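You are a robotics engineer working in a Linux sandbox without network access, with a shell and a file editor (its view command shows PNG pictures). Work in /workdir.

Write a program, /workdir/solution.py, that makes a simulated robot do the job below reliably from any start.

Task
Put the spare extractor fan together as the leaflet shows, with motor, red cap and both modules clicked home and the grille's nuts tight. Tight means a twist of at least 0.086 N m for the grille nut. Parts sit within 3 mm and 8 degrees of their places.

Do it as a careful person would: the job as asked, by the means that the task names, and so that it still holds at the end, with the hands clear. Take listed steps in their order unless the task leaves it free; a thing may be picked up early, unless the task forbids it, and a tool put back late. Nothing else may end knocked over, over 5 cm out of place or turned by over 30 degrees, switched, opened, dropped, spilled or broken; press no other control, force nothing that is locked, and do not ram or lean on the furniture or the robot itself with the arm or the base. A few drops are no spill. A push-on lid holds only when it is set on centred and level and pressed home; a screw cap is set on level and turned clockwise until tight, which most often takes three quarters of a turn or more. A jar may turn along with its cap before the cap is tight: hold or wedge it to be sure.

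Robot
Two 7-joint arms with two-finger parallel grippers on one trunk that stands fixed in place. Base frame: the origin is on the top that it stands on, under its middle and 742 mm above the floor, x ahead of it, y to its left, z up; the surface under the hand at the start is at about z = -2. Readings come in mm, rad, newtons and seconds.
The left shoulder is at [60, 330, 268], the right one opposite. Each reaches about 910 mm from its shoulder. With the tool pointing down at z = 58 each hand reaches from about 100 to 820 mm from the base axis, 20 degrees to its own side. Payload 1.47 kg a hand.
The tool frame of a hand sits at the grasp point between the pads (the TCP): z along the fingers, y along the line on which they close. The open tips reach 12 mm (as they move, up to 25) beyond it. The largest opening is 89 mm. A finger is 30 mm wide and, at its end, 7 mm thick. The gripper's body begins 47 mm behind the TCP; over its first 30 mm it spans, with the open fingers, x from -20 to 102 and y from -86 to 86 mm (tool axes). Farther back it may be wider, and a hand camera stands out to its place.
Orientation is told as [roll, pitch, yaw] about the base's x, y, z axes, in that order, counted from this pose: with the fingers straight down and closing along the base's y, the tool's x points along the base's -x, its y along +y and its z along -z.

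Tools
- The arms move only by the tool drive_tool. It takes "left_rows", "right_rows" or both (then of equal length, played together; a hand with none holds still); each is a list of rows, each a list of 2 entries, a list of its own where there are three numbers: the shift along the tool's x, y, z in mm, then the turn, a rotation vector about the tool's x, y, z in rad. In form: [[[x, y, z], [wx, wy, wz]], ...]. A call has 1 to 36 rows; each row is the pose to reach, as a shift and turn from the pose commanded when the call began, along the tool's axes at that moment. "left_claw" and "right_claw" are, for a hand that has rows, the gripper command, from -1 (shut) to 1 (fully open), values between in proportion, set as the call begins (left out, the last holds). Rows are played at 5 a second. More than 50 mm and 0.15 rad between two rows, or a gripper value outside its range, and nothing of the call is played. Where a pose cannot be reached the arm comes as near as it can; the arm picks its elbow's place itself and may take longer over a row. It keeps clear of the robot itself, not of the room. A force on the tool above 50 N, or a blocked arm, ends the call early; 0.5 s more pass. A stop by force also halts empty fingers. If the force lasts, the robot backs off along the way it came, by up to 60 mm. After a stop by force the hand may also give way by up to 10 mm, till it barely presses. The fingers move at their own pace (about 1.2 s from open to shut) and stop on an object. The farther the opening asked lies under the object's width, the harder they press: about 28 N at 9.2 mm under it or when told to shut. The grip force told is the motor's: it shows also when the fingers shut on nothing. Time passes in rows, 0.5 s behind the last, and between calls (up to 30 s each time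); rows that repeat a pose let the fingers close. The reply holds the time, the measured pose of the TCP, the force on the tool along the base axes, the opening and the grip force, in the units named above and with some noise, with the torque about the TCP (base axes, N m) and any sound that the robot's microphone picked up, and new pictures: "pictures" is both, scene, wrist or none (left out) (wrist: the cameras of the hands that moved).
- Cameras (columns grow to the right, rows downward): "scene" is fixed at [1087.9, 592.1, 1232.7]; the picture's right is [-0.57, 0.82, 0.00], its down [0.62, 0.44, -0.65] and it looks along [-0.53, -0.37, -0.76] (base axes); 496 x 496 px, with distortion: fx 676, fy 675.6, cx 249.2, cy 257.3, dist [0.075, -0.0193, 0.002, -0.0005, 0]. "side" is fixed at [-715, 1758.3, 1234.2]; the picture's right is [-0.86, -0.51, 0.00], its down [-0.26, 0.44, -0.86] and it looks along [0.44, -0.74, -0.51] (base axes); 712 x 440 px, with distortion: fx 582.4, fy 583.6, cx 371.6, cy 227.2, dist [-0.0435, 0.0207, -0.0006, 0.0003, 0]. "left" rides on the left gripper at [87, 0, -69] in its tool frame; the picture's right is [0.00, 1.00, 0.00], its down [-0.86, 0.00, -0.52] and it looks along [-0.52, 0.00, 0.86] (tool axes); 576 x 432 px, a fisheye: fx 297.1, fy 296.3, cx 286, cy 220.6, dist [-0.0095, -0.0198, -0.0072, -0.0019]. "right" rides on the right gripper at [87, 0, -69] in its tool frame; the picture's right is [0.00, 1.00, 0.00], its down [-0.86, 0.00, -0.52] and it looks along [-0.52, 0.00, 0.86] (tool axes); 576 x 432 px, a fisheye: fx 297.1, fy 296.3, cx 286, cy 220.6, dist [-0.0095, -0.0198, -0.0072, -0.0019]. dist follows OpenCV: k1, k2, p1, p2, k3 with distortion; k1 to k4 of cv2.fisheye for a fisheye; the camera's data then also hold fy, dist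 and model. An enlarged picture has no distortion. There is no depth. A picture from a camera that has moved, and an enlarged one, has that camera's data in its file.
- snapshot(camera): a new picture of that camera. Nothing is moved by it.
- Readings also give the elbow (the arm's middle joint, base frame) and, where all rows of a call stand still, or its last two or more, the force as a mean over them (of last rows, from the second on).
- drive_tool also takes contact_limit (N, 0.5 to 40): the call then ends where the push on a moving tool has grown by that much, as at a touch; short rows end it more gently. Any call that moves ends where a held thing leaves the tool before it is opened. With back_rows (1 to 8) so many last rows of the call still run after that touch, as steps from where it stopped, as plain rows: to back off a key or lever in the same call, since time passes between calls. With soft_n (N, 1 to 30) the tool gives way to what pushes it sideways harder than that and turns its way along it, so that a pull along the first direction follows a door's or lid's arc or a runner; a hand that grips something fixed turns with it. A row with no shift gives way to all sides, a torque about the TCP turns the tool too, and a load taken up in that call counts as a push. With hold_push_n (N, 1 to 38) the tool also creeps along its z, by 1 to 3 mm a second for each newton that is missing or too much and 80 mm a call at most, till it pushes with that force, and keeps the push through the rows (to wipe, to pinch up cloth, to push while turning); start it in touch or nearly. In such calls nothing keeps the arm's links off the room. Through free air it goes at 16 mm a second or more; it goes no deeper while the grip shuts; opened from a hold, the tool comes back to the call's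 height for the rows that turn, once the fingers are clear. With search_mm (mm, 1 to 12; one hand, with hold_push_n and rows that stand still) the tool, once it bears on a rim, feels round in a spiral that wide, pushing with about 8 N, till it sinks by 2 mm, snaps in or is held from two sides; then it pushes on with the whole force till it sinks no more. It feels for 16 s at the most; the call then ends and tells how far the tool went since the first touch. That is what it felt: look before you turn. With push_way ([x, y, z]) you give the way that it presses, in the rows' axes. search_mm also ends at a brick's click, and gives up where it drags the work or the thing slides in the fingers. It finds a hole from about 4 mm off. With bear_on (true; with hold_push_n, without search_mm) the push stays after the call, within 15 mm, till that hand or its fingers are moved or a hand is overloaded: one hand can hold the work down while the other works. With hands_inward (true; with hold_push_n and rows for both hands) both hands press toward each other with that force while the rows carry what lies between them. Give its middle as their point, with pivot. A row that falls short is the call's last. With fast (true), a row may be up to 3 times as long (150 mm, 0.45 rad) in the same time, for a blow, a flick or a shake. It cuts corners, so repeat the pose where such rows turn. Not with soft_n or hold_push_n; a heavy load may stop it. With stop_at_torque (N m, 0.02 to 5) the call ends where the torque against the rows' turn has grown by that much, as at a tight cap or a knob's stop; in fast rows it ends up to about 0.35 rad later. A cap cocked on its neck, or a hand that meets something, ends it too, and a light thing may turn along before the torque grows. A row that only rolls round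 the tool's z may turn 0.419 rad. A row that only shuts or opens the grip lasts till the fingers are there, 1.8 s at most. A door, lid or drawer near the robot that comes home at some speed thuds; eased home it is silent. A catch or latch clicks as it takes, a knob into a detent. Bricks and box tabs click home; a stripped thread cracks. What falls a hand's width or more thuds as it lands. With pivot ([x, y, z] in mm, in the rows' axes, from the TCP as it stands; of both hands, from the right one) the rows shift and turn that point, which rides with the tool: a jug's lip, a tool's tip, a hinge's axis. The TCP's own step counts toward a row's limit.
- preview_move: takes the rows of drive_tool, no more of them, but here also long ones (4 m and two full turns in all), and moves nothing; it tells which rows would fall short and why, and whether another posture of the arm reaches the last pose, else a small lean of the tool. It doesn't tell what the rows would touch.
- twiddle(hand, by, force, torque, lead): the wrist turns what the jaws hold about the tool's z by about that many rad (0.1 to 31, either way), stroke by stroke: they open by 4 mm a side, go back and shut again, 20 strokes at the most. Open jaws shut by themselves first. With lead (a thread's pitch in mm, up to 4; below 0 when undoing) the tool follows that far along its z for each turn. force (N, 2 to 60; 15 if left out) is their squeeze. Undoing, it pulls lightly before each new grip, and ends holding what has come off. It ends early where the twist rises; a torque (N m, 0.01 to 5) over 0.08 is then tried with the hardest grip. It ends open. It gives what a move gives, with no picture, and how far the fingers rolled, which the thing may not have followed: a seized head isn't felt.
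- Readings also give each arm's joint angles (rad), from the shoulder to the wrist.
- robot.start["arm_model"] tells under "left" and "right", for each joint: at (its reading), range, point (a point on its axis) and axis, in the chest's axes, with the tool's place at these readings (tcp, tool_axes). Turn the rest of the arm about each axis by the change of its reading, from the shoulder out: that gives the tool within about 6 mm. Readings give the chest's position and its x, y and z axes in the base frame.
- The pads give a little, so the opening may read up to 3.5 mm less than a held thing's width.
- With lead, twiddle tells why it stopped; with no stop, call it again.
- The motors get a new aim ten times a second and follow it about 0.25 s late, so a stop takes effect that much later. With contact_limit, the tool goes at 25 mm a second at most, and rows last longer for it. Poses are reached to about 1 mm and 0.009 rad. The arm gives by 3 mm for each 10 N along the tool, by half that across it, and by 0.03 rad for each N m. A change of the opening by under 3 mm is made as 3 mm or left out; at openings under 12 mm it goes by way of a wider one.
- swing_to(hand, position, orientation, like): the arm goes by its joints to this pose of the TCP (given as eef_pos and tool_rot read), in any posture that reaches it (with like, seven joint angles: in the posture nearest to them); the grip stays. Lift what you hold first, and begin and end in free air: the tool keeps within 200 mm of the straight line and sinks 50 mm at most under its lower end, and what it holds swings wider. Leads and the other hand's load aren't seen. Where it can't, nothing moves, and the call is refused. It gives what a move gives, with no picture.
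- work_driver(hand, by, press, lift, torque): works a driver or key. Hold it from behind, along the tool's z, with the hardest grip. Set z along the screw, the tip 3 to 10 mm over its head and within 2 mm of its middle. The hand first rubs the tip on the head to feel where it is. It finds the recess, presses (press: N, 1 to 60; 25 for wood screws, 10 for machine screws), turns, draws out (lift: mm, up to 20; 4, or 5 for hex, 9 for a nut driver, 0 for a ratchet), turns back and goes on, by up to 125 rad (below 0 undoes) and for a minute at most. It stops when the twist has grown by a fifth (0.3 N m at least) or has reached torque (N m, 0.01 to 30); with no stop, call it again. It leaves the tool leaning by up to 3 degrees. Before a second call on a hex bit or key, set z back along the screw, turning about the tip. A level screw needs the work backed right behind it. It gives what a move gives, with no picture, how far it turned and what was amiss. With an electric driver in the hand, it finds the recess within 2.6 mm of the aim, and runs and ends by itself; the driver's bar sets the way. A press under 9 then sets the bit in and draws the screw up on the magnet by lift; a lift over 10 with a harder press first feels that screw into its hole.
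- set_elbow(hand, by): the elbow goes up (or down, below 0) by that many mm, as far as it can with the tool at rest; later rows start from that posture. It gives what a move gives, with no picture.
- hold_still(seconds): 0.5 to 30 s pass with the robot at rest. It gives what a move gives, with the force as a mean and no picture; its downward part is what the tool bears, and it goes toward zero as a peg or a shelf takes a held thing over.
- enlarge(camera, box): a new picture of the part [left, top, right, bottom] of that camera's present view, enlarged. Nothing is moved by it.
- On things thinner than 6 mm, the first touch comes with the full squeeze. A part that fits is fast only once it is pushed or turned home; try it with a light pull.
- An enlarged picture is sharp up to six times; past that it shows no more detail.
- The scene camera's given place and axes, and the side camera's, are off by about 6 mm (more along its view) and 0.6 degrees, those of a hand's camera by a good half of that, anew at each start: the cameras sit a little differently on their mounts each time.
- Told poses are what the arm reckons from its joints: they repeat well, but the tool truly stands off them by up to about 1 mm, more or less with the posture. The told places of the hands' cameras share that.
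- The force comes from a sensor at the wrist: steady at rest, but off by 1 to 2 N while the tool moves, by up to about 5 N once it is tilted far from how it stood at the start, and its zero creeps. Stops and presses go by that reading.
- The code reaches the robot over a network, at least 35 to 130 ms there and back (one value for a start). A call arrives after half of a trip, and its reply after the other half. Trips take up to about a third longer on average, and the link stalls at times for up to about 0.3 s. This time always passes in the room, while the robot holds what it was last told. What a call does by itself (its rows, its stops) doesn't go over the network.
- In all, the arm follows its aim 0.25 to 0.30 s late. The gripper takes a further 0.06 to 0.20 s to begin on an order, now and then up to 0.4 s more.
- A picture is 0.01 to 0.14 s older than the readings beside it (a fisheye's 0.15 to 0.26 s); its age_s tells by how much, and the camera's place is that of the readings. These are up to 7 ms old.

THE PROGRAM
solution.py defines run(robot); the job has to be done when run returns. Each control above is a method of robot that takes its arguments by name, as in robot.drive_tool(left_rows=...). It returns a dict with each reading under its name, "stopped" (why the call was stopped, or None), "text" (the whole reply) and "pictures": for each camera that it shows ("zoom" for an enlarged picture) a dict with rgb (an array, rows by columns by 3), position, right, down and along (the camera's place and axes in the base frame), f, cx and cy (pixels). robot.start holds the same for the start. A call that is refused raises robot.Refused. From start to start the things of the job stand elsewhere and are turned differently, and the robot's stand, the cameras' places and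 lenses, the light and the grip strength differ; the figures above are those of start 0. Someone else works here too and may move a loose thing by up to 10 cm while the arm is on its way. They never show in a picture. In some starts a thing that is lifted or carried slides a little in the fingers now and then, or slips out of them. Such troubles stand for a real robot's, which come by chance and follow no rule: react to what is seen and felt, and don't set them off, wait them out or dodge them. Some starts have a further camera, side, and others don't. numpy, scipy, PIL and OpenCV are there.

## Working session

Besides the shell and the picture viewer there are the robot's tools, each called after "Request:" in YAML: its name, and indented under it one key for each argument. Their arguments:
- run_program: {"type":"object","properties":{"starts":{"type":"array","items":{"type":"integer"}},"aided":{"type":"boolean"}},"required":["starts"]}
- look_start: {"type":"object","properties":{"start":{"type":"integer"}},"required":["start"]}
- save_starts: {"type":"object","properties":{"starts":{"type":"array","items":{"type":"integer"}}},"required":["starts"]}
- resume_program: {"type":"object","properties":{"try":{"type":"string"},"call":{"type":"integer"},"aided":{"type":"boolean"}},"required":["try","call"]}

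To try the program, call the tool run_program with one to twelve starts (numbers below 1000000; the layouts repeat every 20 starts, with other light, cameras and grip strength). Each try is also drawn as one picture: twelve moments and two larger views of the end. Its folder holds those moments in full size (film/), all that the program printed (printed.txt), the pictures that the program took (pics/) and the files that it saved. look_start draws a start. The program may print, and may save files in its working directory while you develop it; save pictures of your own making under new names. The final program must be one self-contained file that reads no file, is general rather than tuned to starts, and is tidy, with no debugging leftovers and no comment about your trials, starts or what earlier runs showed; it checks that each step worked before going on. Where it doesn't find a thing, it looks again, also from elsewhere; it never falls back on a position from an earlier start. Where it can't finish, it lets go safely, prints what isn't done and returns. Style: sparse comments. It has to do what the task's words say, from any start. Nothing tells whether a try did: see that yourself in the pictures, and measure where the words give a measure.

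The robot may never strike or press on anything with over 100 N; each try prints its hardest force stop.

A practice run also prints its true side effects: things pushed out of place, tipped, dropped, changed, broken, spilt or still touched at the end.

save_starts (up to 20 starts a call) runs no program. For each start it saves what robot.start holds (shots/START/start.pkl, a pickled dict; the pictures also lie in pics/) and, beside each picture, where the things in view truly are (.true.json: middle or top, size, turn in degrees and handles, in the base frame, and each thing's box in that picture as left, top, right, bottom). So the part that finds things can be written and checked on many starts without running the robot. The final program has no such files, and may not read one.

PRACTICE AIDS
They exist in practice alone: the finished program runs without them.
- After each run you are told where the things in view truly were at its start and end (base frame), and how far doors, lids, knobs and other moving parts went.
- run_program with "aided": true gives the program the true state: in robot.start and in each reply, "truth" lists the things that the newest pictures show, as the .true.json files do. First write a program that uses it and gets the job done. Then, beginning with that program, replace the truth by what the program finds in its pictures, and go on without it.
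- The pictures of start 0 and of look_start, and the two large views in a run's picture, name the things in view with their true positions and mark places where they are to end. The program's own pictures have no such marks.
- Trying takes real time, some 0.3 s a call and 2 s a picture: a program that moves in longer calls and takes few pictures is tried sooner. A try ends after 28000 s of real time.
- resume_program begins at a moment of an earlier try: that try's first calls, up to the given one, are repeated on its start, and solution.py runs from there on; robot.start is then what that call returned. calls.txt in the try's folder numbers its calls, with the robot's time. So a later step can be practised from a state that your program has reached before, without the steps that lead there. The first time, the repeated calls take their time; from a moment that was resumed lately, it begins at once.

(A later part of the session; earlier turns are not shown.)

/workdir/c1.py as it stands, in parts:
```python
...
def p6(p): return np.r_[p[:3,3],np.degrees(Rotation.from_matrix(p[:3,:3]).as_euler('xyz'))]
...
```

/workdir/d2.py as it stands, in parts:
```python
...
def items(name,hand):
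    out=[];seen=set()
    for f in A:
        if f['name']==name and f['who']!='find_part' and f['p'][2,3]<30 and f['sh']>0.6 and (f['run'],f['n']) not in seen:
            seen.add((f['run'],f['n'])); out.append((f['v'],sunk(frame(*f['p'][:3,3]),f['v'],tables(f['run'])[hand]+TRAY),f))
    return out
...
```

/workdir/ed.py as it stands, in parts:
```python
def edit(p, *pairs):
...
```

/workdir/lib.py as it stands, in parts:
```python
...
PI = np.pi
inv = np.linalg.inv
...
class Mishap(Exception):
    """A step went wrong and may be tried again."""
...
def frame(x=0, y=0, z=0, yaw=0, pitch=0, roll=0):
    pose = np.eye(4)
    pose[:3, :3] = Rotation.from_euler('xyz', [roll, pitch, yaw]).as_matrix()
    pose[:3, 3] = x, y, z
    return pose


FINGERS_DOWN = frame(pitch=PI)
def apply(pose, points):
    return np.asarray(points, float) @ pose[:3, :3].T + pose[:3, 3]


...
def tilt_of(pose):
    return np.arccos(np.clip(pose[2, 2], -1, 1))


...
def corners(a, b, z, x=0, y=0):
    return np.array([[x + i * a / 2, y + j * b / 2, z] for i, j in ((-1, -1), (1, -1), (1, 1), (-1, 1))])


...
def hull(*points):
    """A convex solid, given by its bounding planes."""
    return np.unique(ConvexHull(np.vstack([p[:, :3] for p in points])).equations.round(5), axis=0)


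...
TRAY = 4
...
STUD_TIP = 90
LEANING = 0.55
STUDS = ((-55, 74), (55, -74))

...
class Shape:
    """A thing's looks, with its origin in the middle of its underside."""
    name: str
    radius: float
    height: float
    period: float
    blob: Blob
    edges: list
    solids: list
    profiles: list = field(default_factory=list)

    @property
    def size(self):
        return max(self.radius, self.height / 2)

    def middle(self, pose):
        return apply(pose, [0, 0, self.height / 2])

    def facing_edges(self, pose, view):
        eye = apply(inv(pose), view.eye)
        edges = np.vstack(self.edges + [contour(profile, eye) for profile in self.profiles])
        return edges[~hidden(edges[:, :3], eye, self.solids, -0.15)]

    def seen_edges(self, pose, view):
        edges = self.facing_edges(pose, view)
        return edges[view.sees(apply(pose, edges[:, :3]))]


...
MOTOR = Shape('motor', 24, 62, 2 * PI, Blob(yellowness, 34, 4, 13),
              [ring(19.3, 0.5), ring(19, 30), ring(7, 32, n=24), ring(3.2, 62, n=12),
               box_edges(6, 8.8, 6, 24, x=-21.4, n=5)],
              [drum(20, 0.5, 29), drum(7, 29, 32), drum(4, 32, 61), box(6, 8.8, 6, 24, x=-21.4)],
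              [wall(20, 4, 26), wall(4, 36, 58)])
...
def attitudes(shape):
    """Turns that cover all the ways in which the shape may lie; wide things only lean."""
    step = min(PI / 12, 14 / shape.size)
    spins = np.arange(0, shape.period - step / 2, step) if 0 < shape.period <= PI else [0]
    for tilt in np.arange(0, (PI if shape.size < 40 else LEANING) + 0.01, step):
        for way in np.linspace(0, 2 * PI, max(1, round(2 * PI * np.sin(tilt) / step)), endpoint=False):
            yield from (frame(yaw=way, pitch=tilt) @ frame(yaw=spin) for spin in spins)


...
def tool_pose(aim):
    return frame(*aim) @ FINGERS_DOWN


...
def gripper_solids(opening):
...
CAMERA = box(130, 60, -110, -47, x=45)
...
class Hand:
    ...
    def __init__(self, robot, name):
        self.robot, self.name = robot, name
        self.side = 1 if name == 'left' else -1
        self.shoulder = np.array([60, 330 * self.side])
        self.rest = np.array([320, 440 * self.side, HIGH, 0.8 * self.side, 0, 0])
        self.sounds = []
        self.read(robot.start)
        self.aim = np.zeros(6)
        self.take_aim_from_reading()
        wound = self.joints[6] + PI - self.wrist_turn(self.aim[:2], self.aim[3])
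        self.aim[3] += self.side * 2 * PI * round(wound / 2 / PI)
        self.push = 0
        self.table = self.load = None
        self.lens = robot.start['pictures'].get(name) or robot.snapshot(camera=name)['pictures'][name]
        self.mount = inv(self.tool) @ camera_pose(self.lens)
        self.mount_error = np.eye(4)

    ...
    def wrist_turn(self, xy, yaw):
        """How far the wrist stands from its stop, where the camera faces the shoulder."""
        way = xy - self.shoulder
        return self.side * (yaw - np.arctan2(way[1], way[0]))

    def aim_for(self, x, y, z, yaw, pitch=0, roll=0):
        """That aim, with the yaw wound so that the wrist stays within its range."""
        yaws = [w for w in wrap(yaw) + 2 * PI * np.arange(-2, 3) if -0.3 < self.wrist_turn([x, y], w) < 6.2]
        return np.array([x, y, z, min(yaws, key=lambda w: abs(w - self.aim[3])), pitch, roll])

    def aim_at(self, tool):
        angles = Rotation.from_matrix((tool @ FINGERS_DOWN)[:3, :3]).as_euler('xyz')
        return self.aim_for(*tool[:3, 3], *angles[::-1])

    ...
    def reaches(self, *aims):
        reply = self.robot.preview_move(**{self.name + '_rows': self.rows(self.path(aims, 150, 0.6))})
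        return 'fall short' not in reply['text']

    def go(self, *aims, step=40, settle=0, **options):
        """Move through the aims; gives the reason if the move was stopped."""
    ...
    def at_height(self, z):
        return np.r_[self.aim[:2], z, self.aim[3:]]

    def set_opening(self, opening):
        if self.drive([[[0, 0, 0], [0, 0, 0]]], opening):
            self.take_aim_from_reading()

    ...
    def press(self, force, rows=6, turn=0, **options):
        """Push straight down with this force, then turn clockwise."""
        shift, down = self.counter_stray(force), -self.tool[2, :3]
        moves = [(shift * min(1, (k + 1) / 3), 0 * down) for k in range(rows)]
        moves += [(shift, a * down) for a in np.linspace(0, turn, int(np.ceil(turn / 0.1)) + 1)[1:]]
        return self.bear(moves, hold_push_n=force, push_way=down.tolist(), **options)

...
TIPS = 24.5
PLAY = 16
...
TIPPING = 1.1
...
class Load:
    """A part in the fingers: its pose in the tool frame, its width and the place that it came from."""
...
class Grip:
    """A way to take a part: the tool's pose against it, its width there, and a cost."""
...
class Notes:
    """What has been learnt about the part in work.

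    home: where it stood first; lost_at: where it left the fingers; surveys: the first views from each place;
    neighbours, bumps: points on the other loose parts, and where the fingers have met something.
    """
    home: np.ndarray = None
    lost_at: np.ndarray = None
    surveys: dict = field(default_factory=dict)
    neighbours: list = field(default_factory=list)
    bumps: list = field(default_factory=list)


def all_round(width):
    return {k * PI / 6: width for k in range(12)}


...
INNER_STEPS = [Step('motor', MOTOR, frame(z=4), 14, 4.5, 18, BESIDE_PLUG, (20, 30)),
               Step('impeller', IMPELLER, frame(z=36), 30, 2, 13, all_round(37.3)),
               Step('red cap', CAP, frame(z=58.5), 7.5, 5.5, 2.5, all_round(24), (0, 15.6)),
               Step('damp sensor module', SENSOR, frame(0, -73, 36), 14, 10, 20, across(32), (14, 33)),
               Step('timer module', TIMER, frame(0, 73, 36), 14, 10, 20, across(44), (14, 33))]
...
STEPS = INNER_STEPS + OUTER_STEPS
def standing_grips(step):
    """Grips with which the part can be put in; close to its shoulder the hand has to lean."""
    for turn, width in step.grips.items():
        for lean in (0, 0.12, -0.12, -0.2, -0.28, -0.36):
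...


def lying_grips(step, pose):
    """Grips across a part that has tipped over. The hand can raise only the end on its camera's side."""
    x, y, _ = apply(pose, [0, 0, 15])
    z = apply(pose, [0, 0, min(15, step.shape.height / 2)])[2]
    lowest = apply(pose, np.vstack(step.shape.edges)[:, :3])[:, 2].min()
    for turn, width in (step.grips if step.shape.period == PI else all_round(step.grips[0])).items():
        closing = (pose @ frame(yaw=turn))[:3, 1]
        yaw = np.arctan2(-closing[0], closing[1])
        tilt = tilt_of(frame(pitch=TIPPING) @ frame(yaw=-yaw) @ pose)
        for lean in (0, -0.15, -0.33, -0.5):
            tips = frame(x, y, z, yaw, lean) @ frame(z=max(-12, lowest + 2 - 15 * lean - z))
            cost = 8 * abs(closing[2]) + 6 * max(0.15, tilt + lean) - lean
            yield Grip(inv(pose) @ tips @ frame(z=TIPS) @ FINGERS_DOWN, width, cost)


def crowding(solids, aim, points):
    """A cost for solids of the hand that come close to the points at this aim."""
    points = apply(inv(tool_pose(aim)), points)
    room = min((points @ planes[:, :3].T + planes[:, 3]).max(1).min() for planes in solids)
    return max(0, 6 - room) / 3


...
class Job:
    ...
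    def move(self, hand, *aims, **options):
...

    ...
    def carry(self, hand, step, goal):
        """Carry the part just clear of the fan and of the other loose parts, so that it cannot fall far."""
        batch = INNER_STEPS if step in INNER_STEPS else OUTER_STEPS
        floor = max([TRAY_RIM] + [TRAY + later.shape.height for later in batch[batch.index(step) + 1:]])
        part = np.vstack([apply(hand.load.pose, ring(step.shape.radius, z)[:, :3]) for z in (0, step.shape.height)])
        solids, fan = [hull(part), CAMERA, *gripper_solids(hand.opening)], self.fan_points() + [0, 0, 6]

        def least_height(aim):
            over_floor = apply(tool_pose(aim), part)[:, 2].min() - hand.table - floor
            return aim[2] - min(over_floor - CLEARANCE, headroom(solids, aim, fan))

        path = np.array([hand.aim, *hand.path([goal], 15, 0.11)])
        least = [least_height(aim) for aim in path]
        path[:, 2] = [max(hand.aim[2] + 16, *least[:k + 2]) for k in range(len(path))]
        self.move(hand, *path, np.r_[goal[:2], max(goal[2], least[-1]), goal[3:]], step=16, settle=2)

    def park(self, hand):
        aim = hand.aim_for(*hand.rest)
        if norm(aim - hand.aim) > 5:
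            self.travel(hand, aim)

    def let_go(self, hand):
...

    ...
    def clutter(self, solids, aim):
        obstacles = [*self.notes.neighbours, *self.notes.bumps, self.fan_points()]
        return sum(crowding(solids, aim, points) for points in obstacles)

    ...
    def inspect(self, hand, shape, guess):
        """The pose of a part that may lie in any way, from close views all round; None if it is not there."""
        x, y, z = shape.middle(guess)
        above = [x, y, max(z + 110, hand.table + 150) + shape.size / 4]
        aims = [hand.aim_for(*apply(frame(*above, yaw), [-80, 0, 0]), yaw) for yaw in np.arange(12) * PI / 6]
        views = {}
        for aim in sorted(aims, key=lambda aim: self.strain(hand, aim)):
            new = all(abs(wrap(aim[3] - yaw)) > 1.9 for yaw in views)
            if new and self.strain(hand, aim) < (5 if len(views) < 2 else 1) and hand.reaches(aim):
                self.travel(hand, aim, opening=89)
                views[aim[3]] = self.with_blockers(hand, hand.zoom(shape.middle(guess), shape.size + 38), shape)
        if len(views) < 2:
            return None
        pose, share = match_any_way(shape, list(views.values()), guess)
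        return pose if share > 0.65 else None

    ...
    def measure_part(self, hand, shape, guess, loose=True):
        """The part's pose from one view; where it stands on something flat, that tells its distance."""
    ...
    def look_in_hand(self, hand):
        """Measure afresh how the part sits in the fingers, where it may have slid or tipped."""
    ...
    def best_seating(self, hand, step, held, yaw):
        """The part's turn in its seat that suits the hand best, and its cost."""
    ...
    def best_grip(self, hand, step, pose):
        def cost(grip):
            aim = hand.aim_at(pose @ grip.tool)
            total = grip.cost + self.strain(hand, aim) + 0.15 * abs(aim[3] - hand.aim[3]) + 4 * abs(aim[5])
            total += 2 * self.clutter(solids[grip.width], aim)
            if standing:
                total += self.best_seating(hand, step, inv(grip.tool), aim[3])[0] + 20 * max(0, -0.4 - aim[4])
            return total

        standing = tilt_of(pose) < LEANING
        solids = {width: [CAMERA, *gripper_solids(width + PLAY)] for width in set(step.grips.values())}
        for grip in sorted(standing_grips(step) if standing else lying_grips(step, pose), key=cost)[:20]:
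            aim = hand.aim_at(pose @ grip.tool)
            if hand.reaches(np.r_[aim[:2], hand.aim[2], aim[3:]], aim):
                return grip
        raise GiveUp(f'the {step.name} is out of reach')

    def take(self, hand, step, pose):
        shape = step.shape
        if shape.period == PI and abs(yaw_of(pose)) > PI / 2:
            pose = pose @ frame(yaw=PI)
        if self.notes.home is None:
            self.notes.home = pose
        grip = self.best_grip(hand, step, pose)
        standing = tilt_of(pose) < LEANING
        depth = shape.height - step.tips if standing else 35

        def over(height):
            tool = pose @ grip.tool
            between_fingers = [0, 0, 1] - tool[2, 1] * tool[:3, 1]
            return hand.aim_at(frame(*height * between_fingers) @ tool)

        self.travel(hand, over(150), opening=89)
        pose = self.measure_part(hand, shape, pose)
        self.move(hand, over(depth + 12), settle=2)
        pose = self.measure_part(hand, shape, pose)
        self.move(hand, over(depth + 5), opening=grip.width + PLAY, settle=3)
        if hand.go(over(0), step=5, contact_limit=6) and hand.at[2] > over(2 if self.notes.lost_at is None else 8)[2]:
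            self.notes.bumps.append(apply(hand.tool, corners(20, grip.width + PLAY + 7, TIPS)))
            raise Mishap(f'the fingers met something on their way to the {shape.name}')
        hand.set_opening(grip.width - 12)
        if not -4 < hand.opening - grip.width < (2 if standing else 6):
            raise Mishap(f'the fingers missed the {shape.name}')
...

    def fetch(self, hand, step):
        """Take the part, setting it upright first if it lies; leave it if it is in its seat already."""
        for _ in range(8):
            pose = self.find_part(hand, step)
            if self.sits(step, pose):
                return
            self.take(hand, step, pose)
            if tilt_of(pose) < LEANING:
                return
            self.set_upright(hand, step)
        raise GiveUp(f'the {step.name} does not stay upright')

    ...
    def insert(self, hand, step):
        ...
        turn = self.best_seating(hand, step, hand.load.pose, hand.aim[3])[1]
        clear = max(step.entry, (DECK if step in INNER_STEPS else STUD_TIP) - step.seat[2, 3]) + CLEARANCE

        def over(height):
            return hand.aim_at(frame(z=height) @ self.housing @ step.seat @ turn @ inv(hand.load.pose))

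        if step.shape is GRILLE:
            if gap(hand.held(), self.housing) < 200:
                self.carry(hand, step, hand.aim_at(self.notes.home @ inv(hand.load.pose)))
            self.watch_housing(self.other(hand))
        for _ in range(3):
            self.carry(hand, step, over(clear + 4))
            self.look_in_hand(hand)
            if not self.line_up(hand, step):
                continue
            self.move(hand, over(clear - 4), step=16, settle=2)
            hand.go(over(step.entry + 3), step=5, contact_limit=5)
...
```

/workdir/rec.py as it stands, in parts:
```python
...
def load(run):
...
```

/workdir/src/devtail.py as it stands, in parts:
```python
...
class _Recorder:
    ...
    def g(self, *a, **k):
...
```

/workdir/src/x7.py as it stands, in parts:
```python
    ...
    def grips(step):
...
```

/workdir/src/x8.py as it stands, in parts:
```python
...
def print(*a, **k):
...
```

View /workdir/v/m.png

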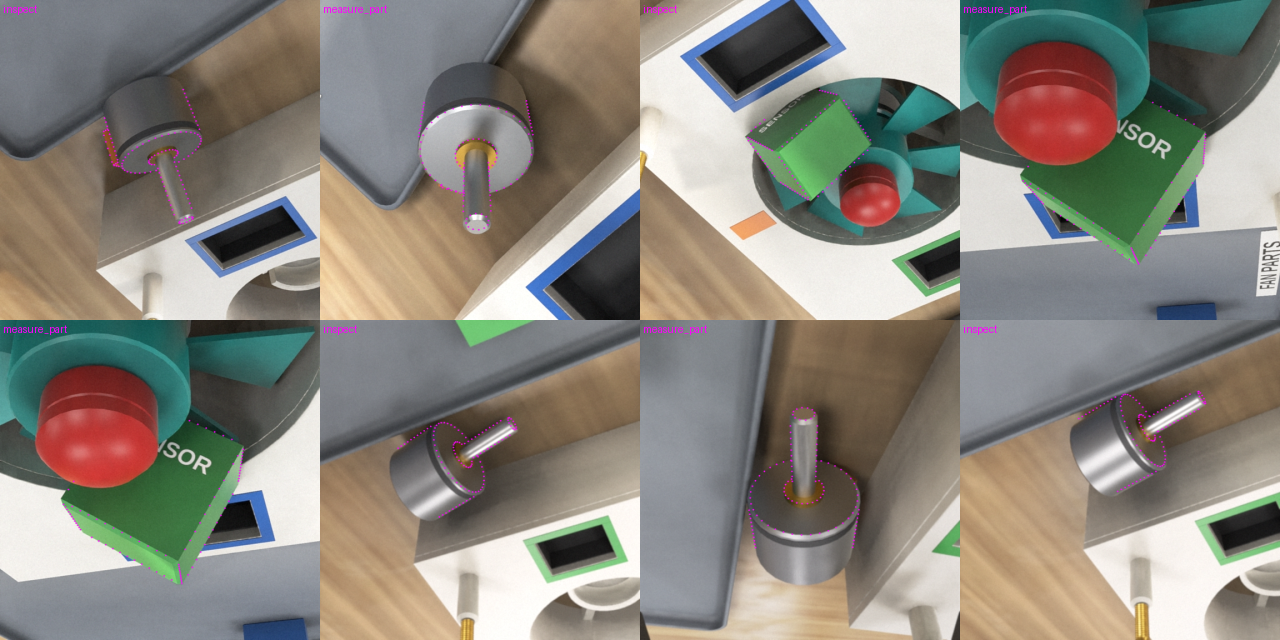

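```bash
cd /workdir && cat > /tmp/e.py <<'EOF'
from ed import edit
edit('src/b_models.py', 'LEANING = 0.55\n', '', '    def middle(self, pose):', '''    @property
    def tips_over(self):
        return self.size < 40

    def stands(self, pose):
        return not self.tips_over or tilt_of(pose) < 0.3

    def middle(self, pose):''')
edit('src/d_find.py', '(PI if shape.size < 40 else LEANING)', '(PI if shape.tips_over else 0.55)')
edit('src/e_hand.py', "        self.sounds = []\n", "        self.sounds, self.free_places = [], []\n")
edit('src/f_job.py',
('def lying_grips(', 'def crowding('), '''def tipped(held, yaw):
    """The tool's turn, with this yaw, that brings the held part near enough to upright."""
    turns = [tool_pose([0, 0, 0, yaw, pitch]) for pitch in np.linspace(0, TIPPING, 12)]
    return min(turns, key=lambda tool: max(0.3, tilt_of(tool @ held)))


def lying_grips(step, pose):
    """Grips across a part that has tipped over. The hand can raise only the end on its camera's side."""
    shape = step.shape
    handles = [(min(15, shape.height / 2), step.grips if shape.period == PI else all_round(step.grips[0]), 0)]
    if shape is MOTOR:
        handles.append((50, all_round(8), 2))
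    lowest = shape.points(pose)[:, 2].min()
    for (along, widths, extra), lean, depth in product(handles, (0, -0.15, -0.33, -0.5), (12, 4)):
        x, y, z = apply(pose, [0, 0, along])
        for turn, width in widths.items():
            closing = (pose @ frame(yaw=turn))[:3, 1]
            tips = frame(x, y, z, np.arctan2(-closing[0], closing[1]), lean)
            tool = inv(pose) @ tips @ frame(z=max(-depth, lowest + 2 - 15 * lean - z) + TIPS) @ FINGERS_DOWN
            tilt_left = max(0.3, tilt_of(tipped(inv(tool), 0) @ inv(tool)))
            yield Grip(tool, width, extra + 8 * abs(closing[2]) + 6 * tilt_left - lean - depth / 8)


''',
"    home: where it stood first; lost_at: where it left the fingers; surveys: the first views from each place;\n    neighbours, bumps: points on the other loose parts, and where the fingers have met something.\n    \"\"\"\n    home: np.ndarray = None\n",
"    lost_at: where it left the fingers; surveys: the first views from each place;\n    neighbours: points on the other loose parts; tried: points to which the fingers went in vain.\n    \"\"\"\n",
"    bumps: list =", "    tried: list =", "*self.notes.bumps", "*self.notes.tried",
("        path = np.array([hand.aim, *hand.path([goal], 15, 0.11)])", "    def park("), '''        def route(detour):
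            midway = (hand.aim + goal) / 2 + [detour, 0, 0, 0, 0, 0]
            path = np.array([hand.aim, *hand.path([midway, goal], 15, 0.11)])
            least = [least_height(aim) for aim in path]
            path[:, 2] = [max(hand.aim[2] + 16, *least[:k + 2]) for k in range(len(path))]
            return path

        lowest = min(map(route, (0, 30, 60)), key=lambda path: np.sum((path[:, 2] - hand.aim[2]) ** 2))
        self.move(hand, *lowest, np.r_[goal[:2], max(goal[2], least_height(goal)), goal[3:]], step=16, settle=2)

''',
"        return pose if share > 0.65 else None", "        return pose if share > (0.65 if shape.size < 30 else 0.55) else None",
"        standing = tilt_of(pose) < LEANING\n        solids = {width: [CAMERA, *gripper_solids(width + PLAY)] for width in set(step.grips.values())}\n        for grip in sorted(standing_grips(step) if standing else lying_grips(step, pose), key=cost)[:20]:",
"        standing = step.shape.stands(pose)\n        grips = list(standing_grips(step) if standing else lying_grips(step, pose))\n        solids = {width: [CAMERA, *gripper_solids(width + PLAY)] for width in {grip.width for grip in grips}}\n        for grip in sorted(grips, key=cost)[:20]:",
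("        if self.notes.home is None:", "        def over(height):\n            tool = pose @ grip.tool"), '''        grip, standing, fallen = self.best_grip(hand, step, pose), shape.stands(pose), self.notes.lost_at is not None
        depth = shape.height - step.tips if standing else 35
        care = {'contact_limit': 4} if fallen else {}
        if not hand.free_places or standing and not fallen:
            hand.free_places.append(np.r_[shape.middle(pose)[:2], hand.table + TRAY])

''',
("        self.move(hand, over(depth + 12), settle=2)", "    def fetch("), '''        self.notes.tried.append(apply(pose @ grip.tool, corners(20, grip.width + PLAY + 7, TIPS)))
        self.move(hand, over(depth + 12), settle=2, **care)
        pose = self.measure_part(hand, shape, pose)
        self.move(hand, over(depth + 5), opening=grip.width + PLAY, settle=3, **care)
        if hand.go(over(0), step=5, contact_limit=6) and hand.at[2] > over(8 if fallen else 2)[2]:
            raise Mishap(f'the fingers met something on their way to the {shape.name}')
        hand.set_opening(grip.width - 12)
        widest = grip.width if standing else np.ptp(shape.points(inv(grip.tool))[:, 1]) + 3
        if not grip.width - 4 < hand.opening < widest + 2:
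            raise Mishap(f'the fingers missed the {shape.name}')
        hand.load = Load(shape, inv(hand.tool) @ pose, hand.opening if standing else grip.width, pose)
        if standing:
            hand.load.pose[1, 3] -= apply(hand.load.pose, [0, 0, step.tips])[1]
            self.look_in_hand(hand)
        self.notes.tried.clear()

    def set_upright(self, hand, step):
        """Tip a part that was taken lying onto its foot, at a place where one has stood."""
        held, aims = hand.load.pose, []
        solids = [hull(step.shape.points(held)), *gripper_solids(hand.opening + 12)]
        for place, turn in product(hand.free_places, (1.3, -1.3, 0.95, -0.95, 1.7, -1.7)):
            tool = tipped(held, (turn - hand.wrist_turn(place[:2], 0)) * hand.side)
            aims.append(hand.aim_at(frame(*place - (tool @ held)[:3, 3]) @ tool))
        for down in sorted(aims, key=lambda aim: self.clutter(solids, aim) + 0.1 * abs(aim[3] - hand.aim[3])):
            above, level = down + [0, 0, 65, 0, 0, 0], np.r_[down[:2], hand.table + 120, down[3], 0, 0]
            if hand.reaches(hand.at_height(level[2]), level, above, down):
                self.carry(hand, step, level)
                self.move(hand, above, step=16, settle=2)
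                hand.go(down, step=3, contact_limit=3)
                hand.press(2)
                self.let_go(hand)
                self.move(hand, above, level + [0, 0, 30, 0, 0, 0], step=25)
                return
        raise Mishap(f'there is no room to set the {step.name} upright')

''',
"            if tilt_of(pose) < LEANING:\n                return\n", "            if step.shape.stands(pose):\n                return\n",
"hand.aim_at(self.notes.home @ inv(hand.load.pose))", "hand.aim_for(*hand.free_places[0], hand.aim[3])")
edit('src/b_models.py', '    def facing_edges(', '''    def points(self, pose):
        return apply(pose, np.vstack(self.edges)[:, :3])

    def facing_edges(''')
EOF
python3 /tmp/e.py && ./build.sh src/devtail.py src/x8.py; grep -n "LEANING\|home\b" lib.py | grep -v click; awk 'length>120{print FILENAME": "FNR}' lib.py; python3 -m pyflakes lib.py 2>&1 | head; python3 - <<'EOF'
from c1 import *
st,log=rec.load('runs/009_start0')
class R:
    start=st
    class Refused(Exception): pass
    @staticmethod
    def preview_move(**k): return {'text':''}
j=Job(R); j.housing=frame(340,40,-2,0.05); h=j.left; h.table=-2
j.move=lambda hand,*aims,**k: print(' '.join(f'{a[0]:.0f},{a[1]:.0f},{a[2]-z0:.0f}' for a in aims[::3]+aims[-1:]))
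for step,xy in zip(INNER_STEPS,((270,250),(400,370),(270,320),(410,250),(270,390))):
    t=time.time(); pose=frame(*xy,2); g=j.best_grip(h,step,pose); h.aim=h.aim_at(pose@g.tool); z0=h.aim[2]-4
    h.load=Load(step.shape,inv(g.tool),g.width,pose); h.opening=g.width
    turn=j.best_seating(h,step,h.load.pose,h.aim[3])[1]
    j.carry(h,step,h.aim_at(frame(z=max(step.entry,50-step.seat[2,3])+16)@j.housing@step.seat@turn@g.tool)); j.done.append(step); print(round(time.time()-t,1))
j.done=[]
for pose in (frame(340,165,18,0,PI/2),frame(340,265,22,0,PI/2),frame(340,265,12,1,0.55)):
    t=time.time(); g=j.best_grip(h,STEPS[0],pose); print(p6(pose@g.tool@FINGERS_DOWN),g.width,g.cost,time.time()-t)
EOF
```

```text
1319:        x, y, home = apply(self.housing @ step.seat, [0, 0, height + tip_reach(opening)])
1320:        self.travel(hand, hand.aim_for(x, y, home + step.rest + 6, hand.aim[3]))
python3.13: No module named pyflakes
270,250,50 292,215,50 313,180,62 335,145,62 337,106,62 339,66,62 340,40,66 340,40,66
0.1
400,370,50 392,329,50 385,288,50 378,246,50 370,205,62 362,164,62 355,122,80 348,81,80 340,40,80 340,40,82
0.2
270,320,50 288,282,50 305,244,50 323,205,50 336,166,62 337,124,62 338,82,80 340,40,80 340,40,82
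0.6
410,250,50 418,208,50 426,165,62 434,123,62 421,85,62 398,50,80 375,14,88 351,-21,88 344,-33,66
0.1
270,390,24 280,348,24 290,307,24 300,265,24 310,224,24 320,182,62 330,141,62 336,113,66 336,113,66
0.1Traceback (most recent call last):
  File "<stdin>", line 17, in <module>
  File "/workdir/lib.py", line 1180, in best_grip
    grips = list(standing_grips(step) if standing else lying_grips(step, pose))
  File "/workdir/lib.py", line 851, in lying_grips
    for (along, widths, extra), lean, depth in product(handles, (0, -0.15, -0.33, -0.5), (12, 4)):
                                               ^^^^^^^
NameError: name 'product' is not defined
```

```bash
cd /workdir && ls && ls src && wc -l src/* && cat build.sh && head -30 src/a_geom.py
```

```text
a1.py
a2.py
arm.py
base0.py
base1.py
build.sh
c1.py
c2.py
c3.py
c4.py
c5.py
c6.py
c7.py
cal.pkl
d1.py
d10.py
d11.py
d12.py
d13.py
d2.py
d3.py
d4.py
d5.py
d6.py
d7.py
d8.py
d9.py
dev.py
ed.py
fitdim.py
lib.py
mont.py
pics
rec.py
runs
s.sh
shots
show.py
sm.py
solution.py
src
src_bak1
src_bak2
src_bak3
src_bak4
start0
t0.py
t1.py
t2.py
t3.py
t4.py
t5.py
tr.sh
v
x0.npy
a_geom.py
b_models.py
c_view.py
d_find.py
devtail.py
e_hand.py
f_job.py
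s009.py
x1.py
x2.py
x3.py
x4.py
x5.py
x6.py
x7.py
x8.py
  144 src/a_geom.py
  110 src/b_models.py
  157 src/c_view.py
  124 src/d_find.py
   72 src/devtail.py
  210 src/e_hand.py
  683 src/f_job.py
    8 src/s009.py
   40 src/x1.py
   30 src/x2.py
   12 src/x3.py
   24 src/x4.py
   40 src/x5.py
   25 src/x6.py
   39 src/x7.py
   40 src/x8.py
 1758 total
#!/bin/bash
# build.sh [tail files...] : lib.py = all clean pieces; solution.py = lib + given tails
cat src/[a-z]_*.py > lib.py
if [ "$1" != "" ]; then cat lib.py "$@" > solution.py; fi
"""Assemble the extractor fan: motor, impeller, cap, two modules, grille and two nuts.

Things are found by their colours, measured by fitting edge models to enlarged pictures of the
hand cameras, and put in place by touch. Lengths are in mm; a pose is a 4 x 4 matrix.
"""
from contextlib import suppress
from dataclasses import dataclass, field
from functools import cached_property
from operator import itemgetter

import cv2
import numpy as np
from scipy.ndimage import uniform_filter1d
from scipy.optimize import least_squares
from scipy.spatial import ConvexHull
from scipy.spatial.transform import Rotation

PI = np.pi
inv = np.linalg.inv
norm = np.linalg.norm


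class Mishap(Exception):
    """A step went wrong and may be tried again."""


class GiveUp(Exception):
    """The job cannot go on."""
```

```bash
cd /workdir && sed -i 's/^from functools import cached_property$/from functools import cached_property\nfrom itertools import product/' src/a_geom.py && ./build.sh && cat src/a_geom.py src/b_models.py src/c_view.py
```

```text
"""Assemble the extractor fan: motor, impeller, cap, two modules, grille and two nuts.

Things are found by their colours, measured by fitting edge models to enlarged pictures of the
hand cameras, and put in place by touch. Lengths are in mm; a pose is a 4 x 4 matrix.
"""
from contextlib import suppress
from dataclasses import dataclass, field
from functools import cached_property
from itertools import product
from operator import itemgetter

import cv2
import numpy as np
from scipy.ndimage import uniform_filter1d
from scipy.optimize import least_squares
from scipy.spatial import ConvexHull
from scipy.spatial.transform import Rotation

PI = np.pi
inv = np.linalg.inv
norm = np.linalg.norm


class Mishap(Exception):
    """A step went wrong and may be tried again."""


class GiveUp(Exception):
    """The job cannot go on."""


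# ---------------------------------------------------------------- geometry

def frame(x=0, y=0, z=0, yaw=0, pitch=0, roll=0):
    pose = np.eye(4)
    pose[:3, :3] = Rotation.from_euler('xyz', [roll, pitch, yaw]).as_matrix()
    pose[:3, 3] = x, y, z
    return pose


FINGERS_DOWN = frame(pitch=PI)


def apply(pose, points):
    return np.asarray(points, float) @ pose[:3, :3].T + pose[:3, 3]


def wrap(angle, period=2 * PI):
    return (angle + period / 2) % period - period / 2


def yaw_of(pose):
    return np.arctan2(pose[1, 0], pose[0, 0])


def tilt_of(pose):
    return np.arccos(np.clip(pose[2, 2], -1, 1))


def nudged(pose, change, axes=np.eye(3)):
    """The pose shifted by change[:3] and turned about its origin by change[3:], in these axes."""
    out = pose.copy()
    out[:3, :3] = Rotation.from_rotvec(axes @ change[3:]).as_matrix() @ pose[:3, :3]
    out[:3, 3] += axes @ change[:3]
    return out


def gap(a, b):
    return norm(a[:2, 3] - b[:2, 3])


def ring(r, z, x=0, y=0, n=40):
    """Edge points of a circle, each with its tangent."""
    a = np.linspace(0, 2 * PI, n, endpoint=False)
    return np.c_[x + r * np.cos(a), y + r * np.sin(a), z + 0 * a, -np.sin(a), np.cos(a), 0 * a]


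def line(a, b, n):
    way = np.subtract(b, a)
    return np.c_[a + np.linspace(0.1, 0.9, n)[:, None] * way, np.tile(way / norm(way), (n, 1))]


def corners(a, b, z, x=0, y=0):
    return np.array([[x + i * a / 2, y + j * b / 2, z] for i, j in ((-1, -1), (1, -1), (1, 1), (-1, 1))])


def outline(a, b, z, x=0, y=0, n=10):
    c = corners(a, b, z, x, y)
    return np.vstack([line(c[i - 1], c[i], n) for i in range(4)])


def box_edges(a, b, z0, z1, x=0, y=0, n=10):
    uprights = [line(p, q, n) for p, q in zip(corners(a, b, z0, x, y), corners(a, b, z1, x, y))]
    return np.vstack([outline(a, b, z0, x, y, n), outline(a, b, z1, x, y, n), *uprights])


def wall(r, z0, z1):
    """The profile of a round surface: rows of radius, height and the slope of its normal."""
    return np.array([[r, z, 0] for z in np.linspace(z0, z1, int((z1 - z0) / 2))])


def dome(r, z, least_angle):
    return np.array([[r * np.cos(a), z + r * np.sin(a), np.tan(a)] for a in np.arange(least_angle, 1.4, 0.04)])


def contour(profile, eye):
    """Edge points where the sight from the eye grazes a round surface."""
    cosine = (profile[:, 0] + (profile[:, 1] - eye[2]) * profile[:, 2]) / (norm(eye[:2]) + 1e-9)
    grazed = (cosine > -1) & (cosine < 0.7)
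    r, z, slope = np.tile(profile[grazed].T, 2)
    a = np.arctan2(eye[1], eye[0]) + np.outer([-1, 1], np.arccos(cosine[grazed])).ravel()
    points = np.c_[r * np.cos(a), r * np.sin(a), z]
    along = np.cross(np.c_[np.cos(a), np.sin(a), slope], points - eye)
    return np.c_[points, along / norm(along, axis=1)[:, None]]


def hull(*points):
    """A convex solid, given by its bounding planes."""
    return np.unique(ConvexHull(np.vstack([p[:, :3] for p in points])).equations.round(5), axis=0)


def box(a, b, z0, z1, x=0, y=0):
    return hull(corners(a, b, z0, x, y), corners(a, b, z1, x, y))


def drum(r, z0, z1, x=0, y=0):
    return hull(ring(r, z0, x, y, 24), ring(r, z1, x, y, 24))


def crossing(points, ways, planes, margin):
    """How far along their ways the points enter and leave a solid that is grown by the margin."""
    slope = ways @ planes[:, :3].T + 1e-9
    t = (margin - points @ planes[:, :3].T - planes[:, 3]) / slope
    return np.where(slope < 0, t, -np.inf).max(1), np.where(slope > 0, t, np.inf).min(1)


def hidden(points, eye, solids, margin):
    """Which points lie behind one of the solids, as seen from the eye."""
    out = np.zeros(len(points), bool)
    for planes in solids:
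        enter, leave = crossing(points, eye - points, planes, margin)
        out |= enter.clip(min=0) < leave.clip(max=1)
    return out


# ---------------------------------------------------------------- the fan's parts

TRAY = 4
TRAY_RIM = 12
DECK = 50
LID = 78
STUD_TIP = 90
STUDS = ((-55, 74), (55, -74))


def hue(degrees, width):
    def cue(rgb):
        h, s, v = cv2.split(cv2.cvtColor(rgb / 255, cv2.COLOR_RGB2HSV))
        return np.clip(2 - abs(wrap(h - degrees, 360)) / width, 0, 1) * np.clip(5 * s - 1.25, 0, 1) * (v > 0.1)
    return cue


def darkness(rgb):
    return -np.log(rgb.max(2) + 10)


def yellowness(rgb):
    return np.log((rgb[..., :2].min(2) + 10) / (rgb[..., 2] + 10)).clip(0.05)


@dataclass
class Blob:
    """From above, the cue is stronger at the inner radius than at the outer one."""
    cue: callable
    height: float
    inner: float
    outer: float


@dataclass(eq=False)
class Shape:
    """A thing's looks, with its origin in the middle of its underside."""
    name: str
    radius: float
    height: float
    period: float
    blob: Blob
    edges: list
    solids: list
    profiles: list = field(default_factory=list)

    @property
    def size(self):
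        return max(self.radius, self.height / 2)

    @property
    def tips_over(self):
        return self.size < 40

    def stands(self, pose):
        return not self.tips_over or tilt_of(pose) < 0.3

    def middle(self, pose):
        return apply(pose, [0, 0, self.height / 2])

    def points(self, pose):
        return apply(pose, np.vstack(self.edges)[:, :3])

    def facing_edges(self, pose, view):
        eye = apply(inv(pose), view.eye)
        edges = np.vstack(self.edges + [contour(profile, eye) for profile in self.profiles])
        return edges[~hidden(edges[:, :3], eye, self.solids, -0.15)]

    def seen_edges(self, pose, view):
        edges = self.facing_edges(pose, view)
        return edges[view.sees(apply(pose, edges[:, :3]))]


def module(name, length, cue):
    return Shape(name, np.hypot(length, 24) / 2, 34, PI, Blob(cue, 24, 11, length / 2 + 13),
                 [box_edges(length, 24, 0, 33, n=12), ring(5, 33.8, n=16)], [box(length, 24, 0, 33)])


def blades():
    blade = np.array([[18, -8.2, 3.5], [42.8, -13.2, 1.8], [42.8, 13.2, 10.8], [18, 8.2, 9.1]])
    return [line(*apply(frame(yaw=2 * PI * k / 7 - PI / 2), blade[i:i + 2]), 5) for k in range(7) for i in range(3)]


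HOUSING = Shape('housing', 121, DECK, 2 * PI, Blob(darkness, DECK, 42, 54),
                [outline(150, 190, DECK, n=22), ring(48, DECK), outline(53, 33, DECK + 0.4, y=73),
                 outline(41, 33, DECK + 0.4, y=-73), outline(19, 10, DECK + 0.4, x=-59.5, n=5)],
                [box(27, 190, 0, DECK, x=x) for x in (-61.5, 61.5)]
                + [box(150, 47, 0, DECK, y=y) for y in (-71.5, 71.5)]
                + [drum(5, DECK, STUD_TIP, *s) for s in STUDS])
MOTOR = Shape('motor', 24, 62, 2 * PI, Blob(yellowness, 34, 4, 13),
              [ring(19.3, 0.5), ring(19, 30), ring(7, 32, n=24), ring(3.2, 62, n=12),
               box_edges(6, 8.8, 6, 24, x=-21.4, n=5)],
              [drum(20, 0.5, 29), drum(7, 29, 32), drum(4, 32, 61), box(6, 8.8, 6, 24, x=-21.4)],
              [wall(20, 4, 26), wall(4, 36, 58)])
IMPELLER = Shape('impeller', 45, 22, 2 * PI / 7, Blob(hue(174, 12), 10, 24, 52),
                 [ring(18.9, 21.7), ring(4.3, 21.5, n=20), *blades()], [drum(18.9, 0, 21.5)])
CAP = Shape('red cap', 12, 15.6, 0, Blob(hue(357, 9), 8, 10, 16),
            [ring(12, 0.6), ring(12.1, 8.1), ring(12, 11.1), ring(4.2, 0.3, n=20)],
            [hull(ring(12, 0.6), ring(12, 11.1), ring(7, 15.2), ring(2, 16.5))],
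            [wall(12, 1, 10), dome(14.8, 2.35, 0.75)])
TIMER = module('timer module', 44, hue(217, 12))
SENSOR = module('damp sensor module', 32, hue(122, 16))
GRILLE = Shape('grille', 121, 44, PI, Blob(darkness, 28, 46, 54),
               [outline(150, 190, 28, n=30), ring(49.5, 28)] + [ring(3.6, 28, *s, n=12) for s in STUDS],
               [box(150, 190, 0, 28), drum(20, 28, 44)])
NUT = Shape('nut', 13, 16, 0, Blob(darkness, 8, 11, 17),
            [ring(13, 0.2), ring(13, 14.5), ring(11.5, 16), ring(3.3, 0, n=20)],
            [hull(ring(13, 0.2), ring(13, 14.5), ring(11.5, 16))], [wall(13.3, 2, 13)])


# ---------------------------------------------------------------- measuring in pictures

def blur(image, width):
    return cv2.GaussianBlur(image, (0, 0), width)


def camera_pose(picture):
    pose = np.eye(4)
    pose[:3] = np.column_stack([picture[k] for k in ('right', 'down', 'along', 'position')])
    return pose


class View:
    """A picture, the pose of its camera and the solids (with their poses) that block the sight."""

    def __init__(self, picture, pose, blockers=()):
        self.picture, self.pose, self.blockers = picture, pose, list(blockers)
        self.rgb = picture['rgb']

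    @property
    def eye(self):
        return self.pose[:3, 3]

    def project(self, points):
        pic = self.picture
        q = (np.atleast_2d(points) - self.eye) @ self.pose[:3, :3]
        if pic.get('model') == 'fisheye':
            r = np.hypot(q[:, 0], q[:, 1]) + 1e-9
            angle = np.minimum(np.arctan2(r, q[:, 2]), 1.3)
            scale = angle * np.polyval([*pic['dist'][::-1], 1], angle ** 2) / r
        else:
            scale = 1 / np.maximum(q[:, 2], 1)
        return q[:, :2] * scale[:, None] * [pic['f'], pic.get('fy', pic['f'])] + [pic['cx'], pic['cy']]

    def sees(self, points):
        uv, rays = self.project(points), points - self.eye
        seen = (uv > 5).all(1) & (uv < np.subtract(self.rgb.shape[1::-1], 6)).all(1)
        seen &= rays @ self.pose[:3, 2] > np.cos(1.0) * norm(rays, axis=1)
        for solids, pose in self.blockers:
            back = inv(pose)
            seen[seen] = ~hidden(apply(back, points[seen]), apply(back, self.eye), solids, 0.6)
        return seen

    def sample(self, image, grid):
        """What an image made from this view shows at a grid of points."""
        at = self.project(grid.reshape(-1, 3)).reshape(*grid.shape[:2], 2).astype(np.float32)
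        return cv2.remap(image.astype(np.float32), at, None, cv2.INTER_LINEAR, borderMode=cv2.BORDER_REPLICATE)

    def covers(self, grid):
        coarse = grid[2::5, 2::5]
        return self.sees(coarse.reshape(-1, 3)).reshape(coarse.shape[:2]).repeat(5, 0).repeat(5, 1)

    def pixels_per_mm(self, point):
        return self.picture['f'] / max((point - self.eye) @ self.pose[:3, 2], 20)

    def project_edges(self, edges, pose):
        """Pixels and pixel normals of a shape's edge points."""
        uv = self.project(apply(pose, edges[:, :3]))
        way = self.project(apply(pose, edges[:, :3] + 0.1 * edges[:, 3:])) - uv
        return uv, np.c_[-way[:, 1], way[:, 0]] / (norm(way, axis=1)[:, None] + 1e-9)

    def edge_maps(self, scale):
        """How clearly the shrunk picture shows an edge, for each of 12 normal directions."""
        small = cv2.resize(self.tones, None, fx=scale, fy=scale, interpolation=cv2.INTER_AREA)
        gx, gy = cv2.Sobel(small, -1, 1, 0) / 4, cv2.Sobel(small, -1, 0, 1) / 4
        maps = np.array([norm(gx * np.cos(a) + gy * np.sin(a), axis=2) for a in np.arange(12) * PI / 12])
        maps = (maps - 1.2 * np.roll(maps, 6, 0)).clip(0)
        return (maps / (maps + 25)).astype(np.float32)

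    @cached_property
    def tones(self):
        # The root evens out the contrast of dark and bright things.
        return blur(20 * np.sqrt(self.rgb.astype(np.float32) + 10), 0.8)

    def nearest_edges(self, uv, normals, reach):
        """Sub-pixel edges along the normals, and whether each is a clear one."""
        steps = np.arange(-np.ceil(reach) - 2, np.ceil(reach) + 2.1, 0.5)
        profile = 0
        for aside in (-3, -1.5, 0, 1.5, 3):
            start = uv + aside * normals[:, ::-1] * [-1, 1]
            at = (start[:, None] + steps[:, None] * normals[:, None]).astype(np.float32)
            profile = profile + cv2.remap(self.tones, at, None, cv2.INTER_LINEAR, borderMode=cv2.BORDER_REPLICATE) / 5
        rise, steps = norm(profile[:, 4:] - profile[:, :-4], axis=2), steps[3:-3]
        before, here, after = rise[:, :-2], rise[:, 1:-1], rise[:, 2:]
        merit = (here >= before) * (here > after) * here * np.exp(-(steps / reach) ** 2)
        best = np.arange(len(uv)), merit.argmax(1)
        a, b, c = before[best], here[best], after[best]
        offset = steps[best[1]] + 0.25 * np.clip((a - c) / (a - 2 * b + c - 1e-6), -1, 1)
        return uv + offset[:, None] * normals, (merit[best] > 0) & (b > 7)


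def search(shape, view, poses, reach, cell, axes=np.eye(3)[:2]):
    """The poses, each shifted along the axes to where it matches best, the best first."""
    middle = shape.middle(poses[0])
    scale = min(1, 1 / (cell * view.pixels_per_mm(middle)))
    maps = view.edge_maps(scale)
    maps[:, [0, -1]] = maps[:, :, [0, -1]] = 0
    steps = np.arange(-reach, reach + 0.01, cell)
    shifts = np.stack(np.meshgrid(*[steps] * len(axes)), -1).reshape(-1, len(axes))
    found = [(0, poses[0])]
    for pose in poses:
        edges = shape.seen_edges(pose, view)
        if len(edges) < 15:
            continue
        uv, normals = view.project_edges(edges, pose)
        points = apply(pose, edges[:, :3])
        slopes = np.array([view.project(points + axis) - uv for axis in axes])
        at = ((uv + 0.5 + np.tensordot(shifts, slopes, 1)) * scale).astype(int)
        way = np.round(np.arctan2(normals[:, 1], normals[:, 0]) * 12 / PI).astype(int) % 12
        shown = len(edges) / len(shape.facing_edges(pose, view))
        merit = maps[way, at[..., 1].clip(0, maps.shape[1] - 1), at[..., 0].clip(0, maps.shape[2] - 1)].mean(1)
        found.append((merit.max() * np.sqrt(shown), frame(*shifts[merit.argmax()] @ axes) @ pose))
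    return [pose for _, pose in sorted(found, key=itemgetter(0), reverse=True)]


def refine(shape, views, pose, spread, cell=1.0, axes=np.eye(3)):
    """Fit the pose to the edges in the views; also gives the share of the edges that match.

    spread tells how far each of the three shifts and three turns may be off.
    """
    spread, change, share = np.array(spread, float), np.zeros(6), 0
    spread[5] *= bool(shape.period)
    for reach in (2 * cell, cell, 0.6, 0.4):
        now, matches, total = nudged(pose, change * spread, axes), [], 0
        for view in views:
            edges = shape.seen_edges(now, view)
            if len(edges) < 15:
                continue
            density = view.pixels_per_mm(shape.middle(now))
            uv, normals = view.project_edges(edges, now)
            found, clear = view.nearest_edges(uv, normals, max(2, reach * density))
            matches.append((view, edges[clear, :3], found[clear], normals[clear], max(1.2, 0.4 * density)))
            total += len(edges)
        if len(matches) < min(len(views), 2):
            return now, 0

        def misfit(c):
            trial = nudged(pose, c * spread, axes)
            return np.concatenate([((v.project(apply(trial, p)) - uv) * n).sum(1) / unit
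                                   for v, p, uv, n, unit in matches])

        for _ in range(4):
            error = misfit(change)
            slope = np.column_stack([(misfit(change + 1e-3 * e) - error) / 1e-3 for e in np.eye(6)])
            weighted = slope.T / (1 + (error / reach) ** 2)
            change = change - np.linalg.solve(weighted @ slope + np.eye(6), weighted @ error + change)
        share = (abs(misfit(change)) < 1).sum() / total
    return nudged(pose, change * spread, axes), share


def turned(shape, pose, span, cell):
    """The pose turned about the upright through its middle, in steps over the span."""
    count = int(span * shape.size / cell / 1.5) // 2 * 2 + 1
    middle = frame(*shape.middle(pose))
    return [middle @ frame(yaw=span * (k - count // 2) / count) @ inv(middle) @ pose for k in range(count)]
```

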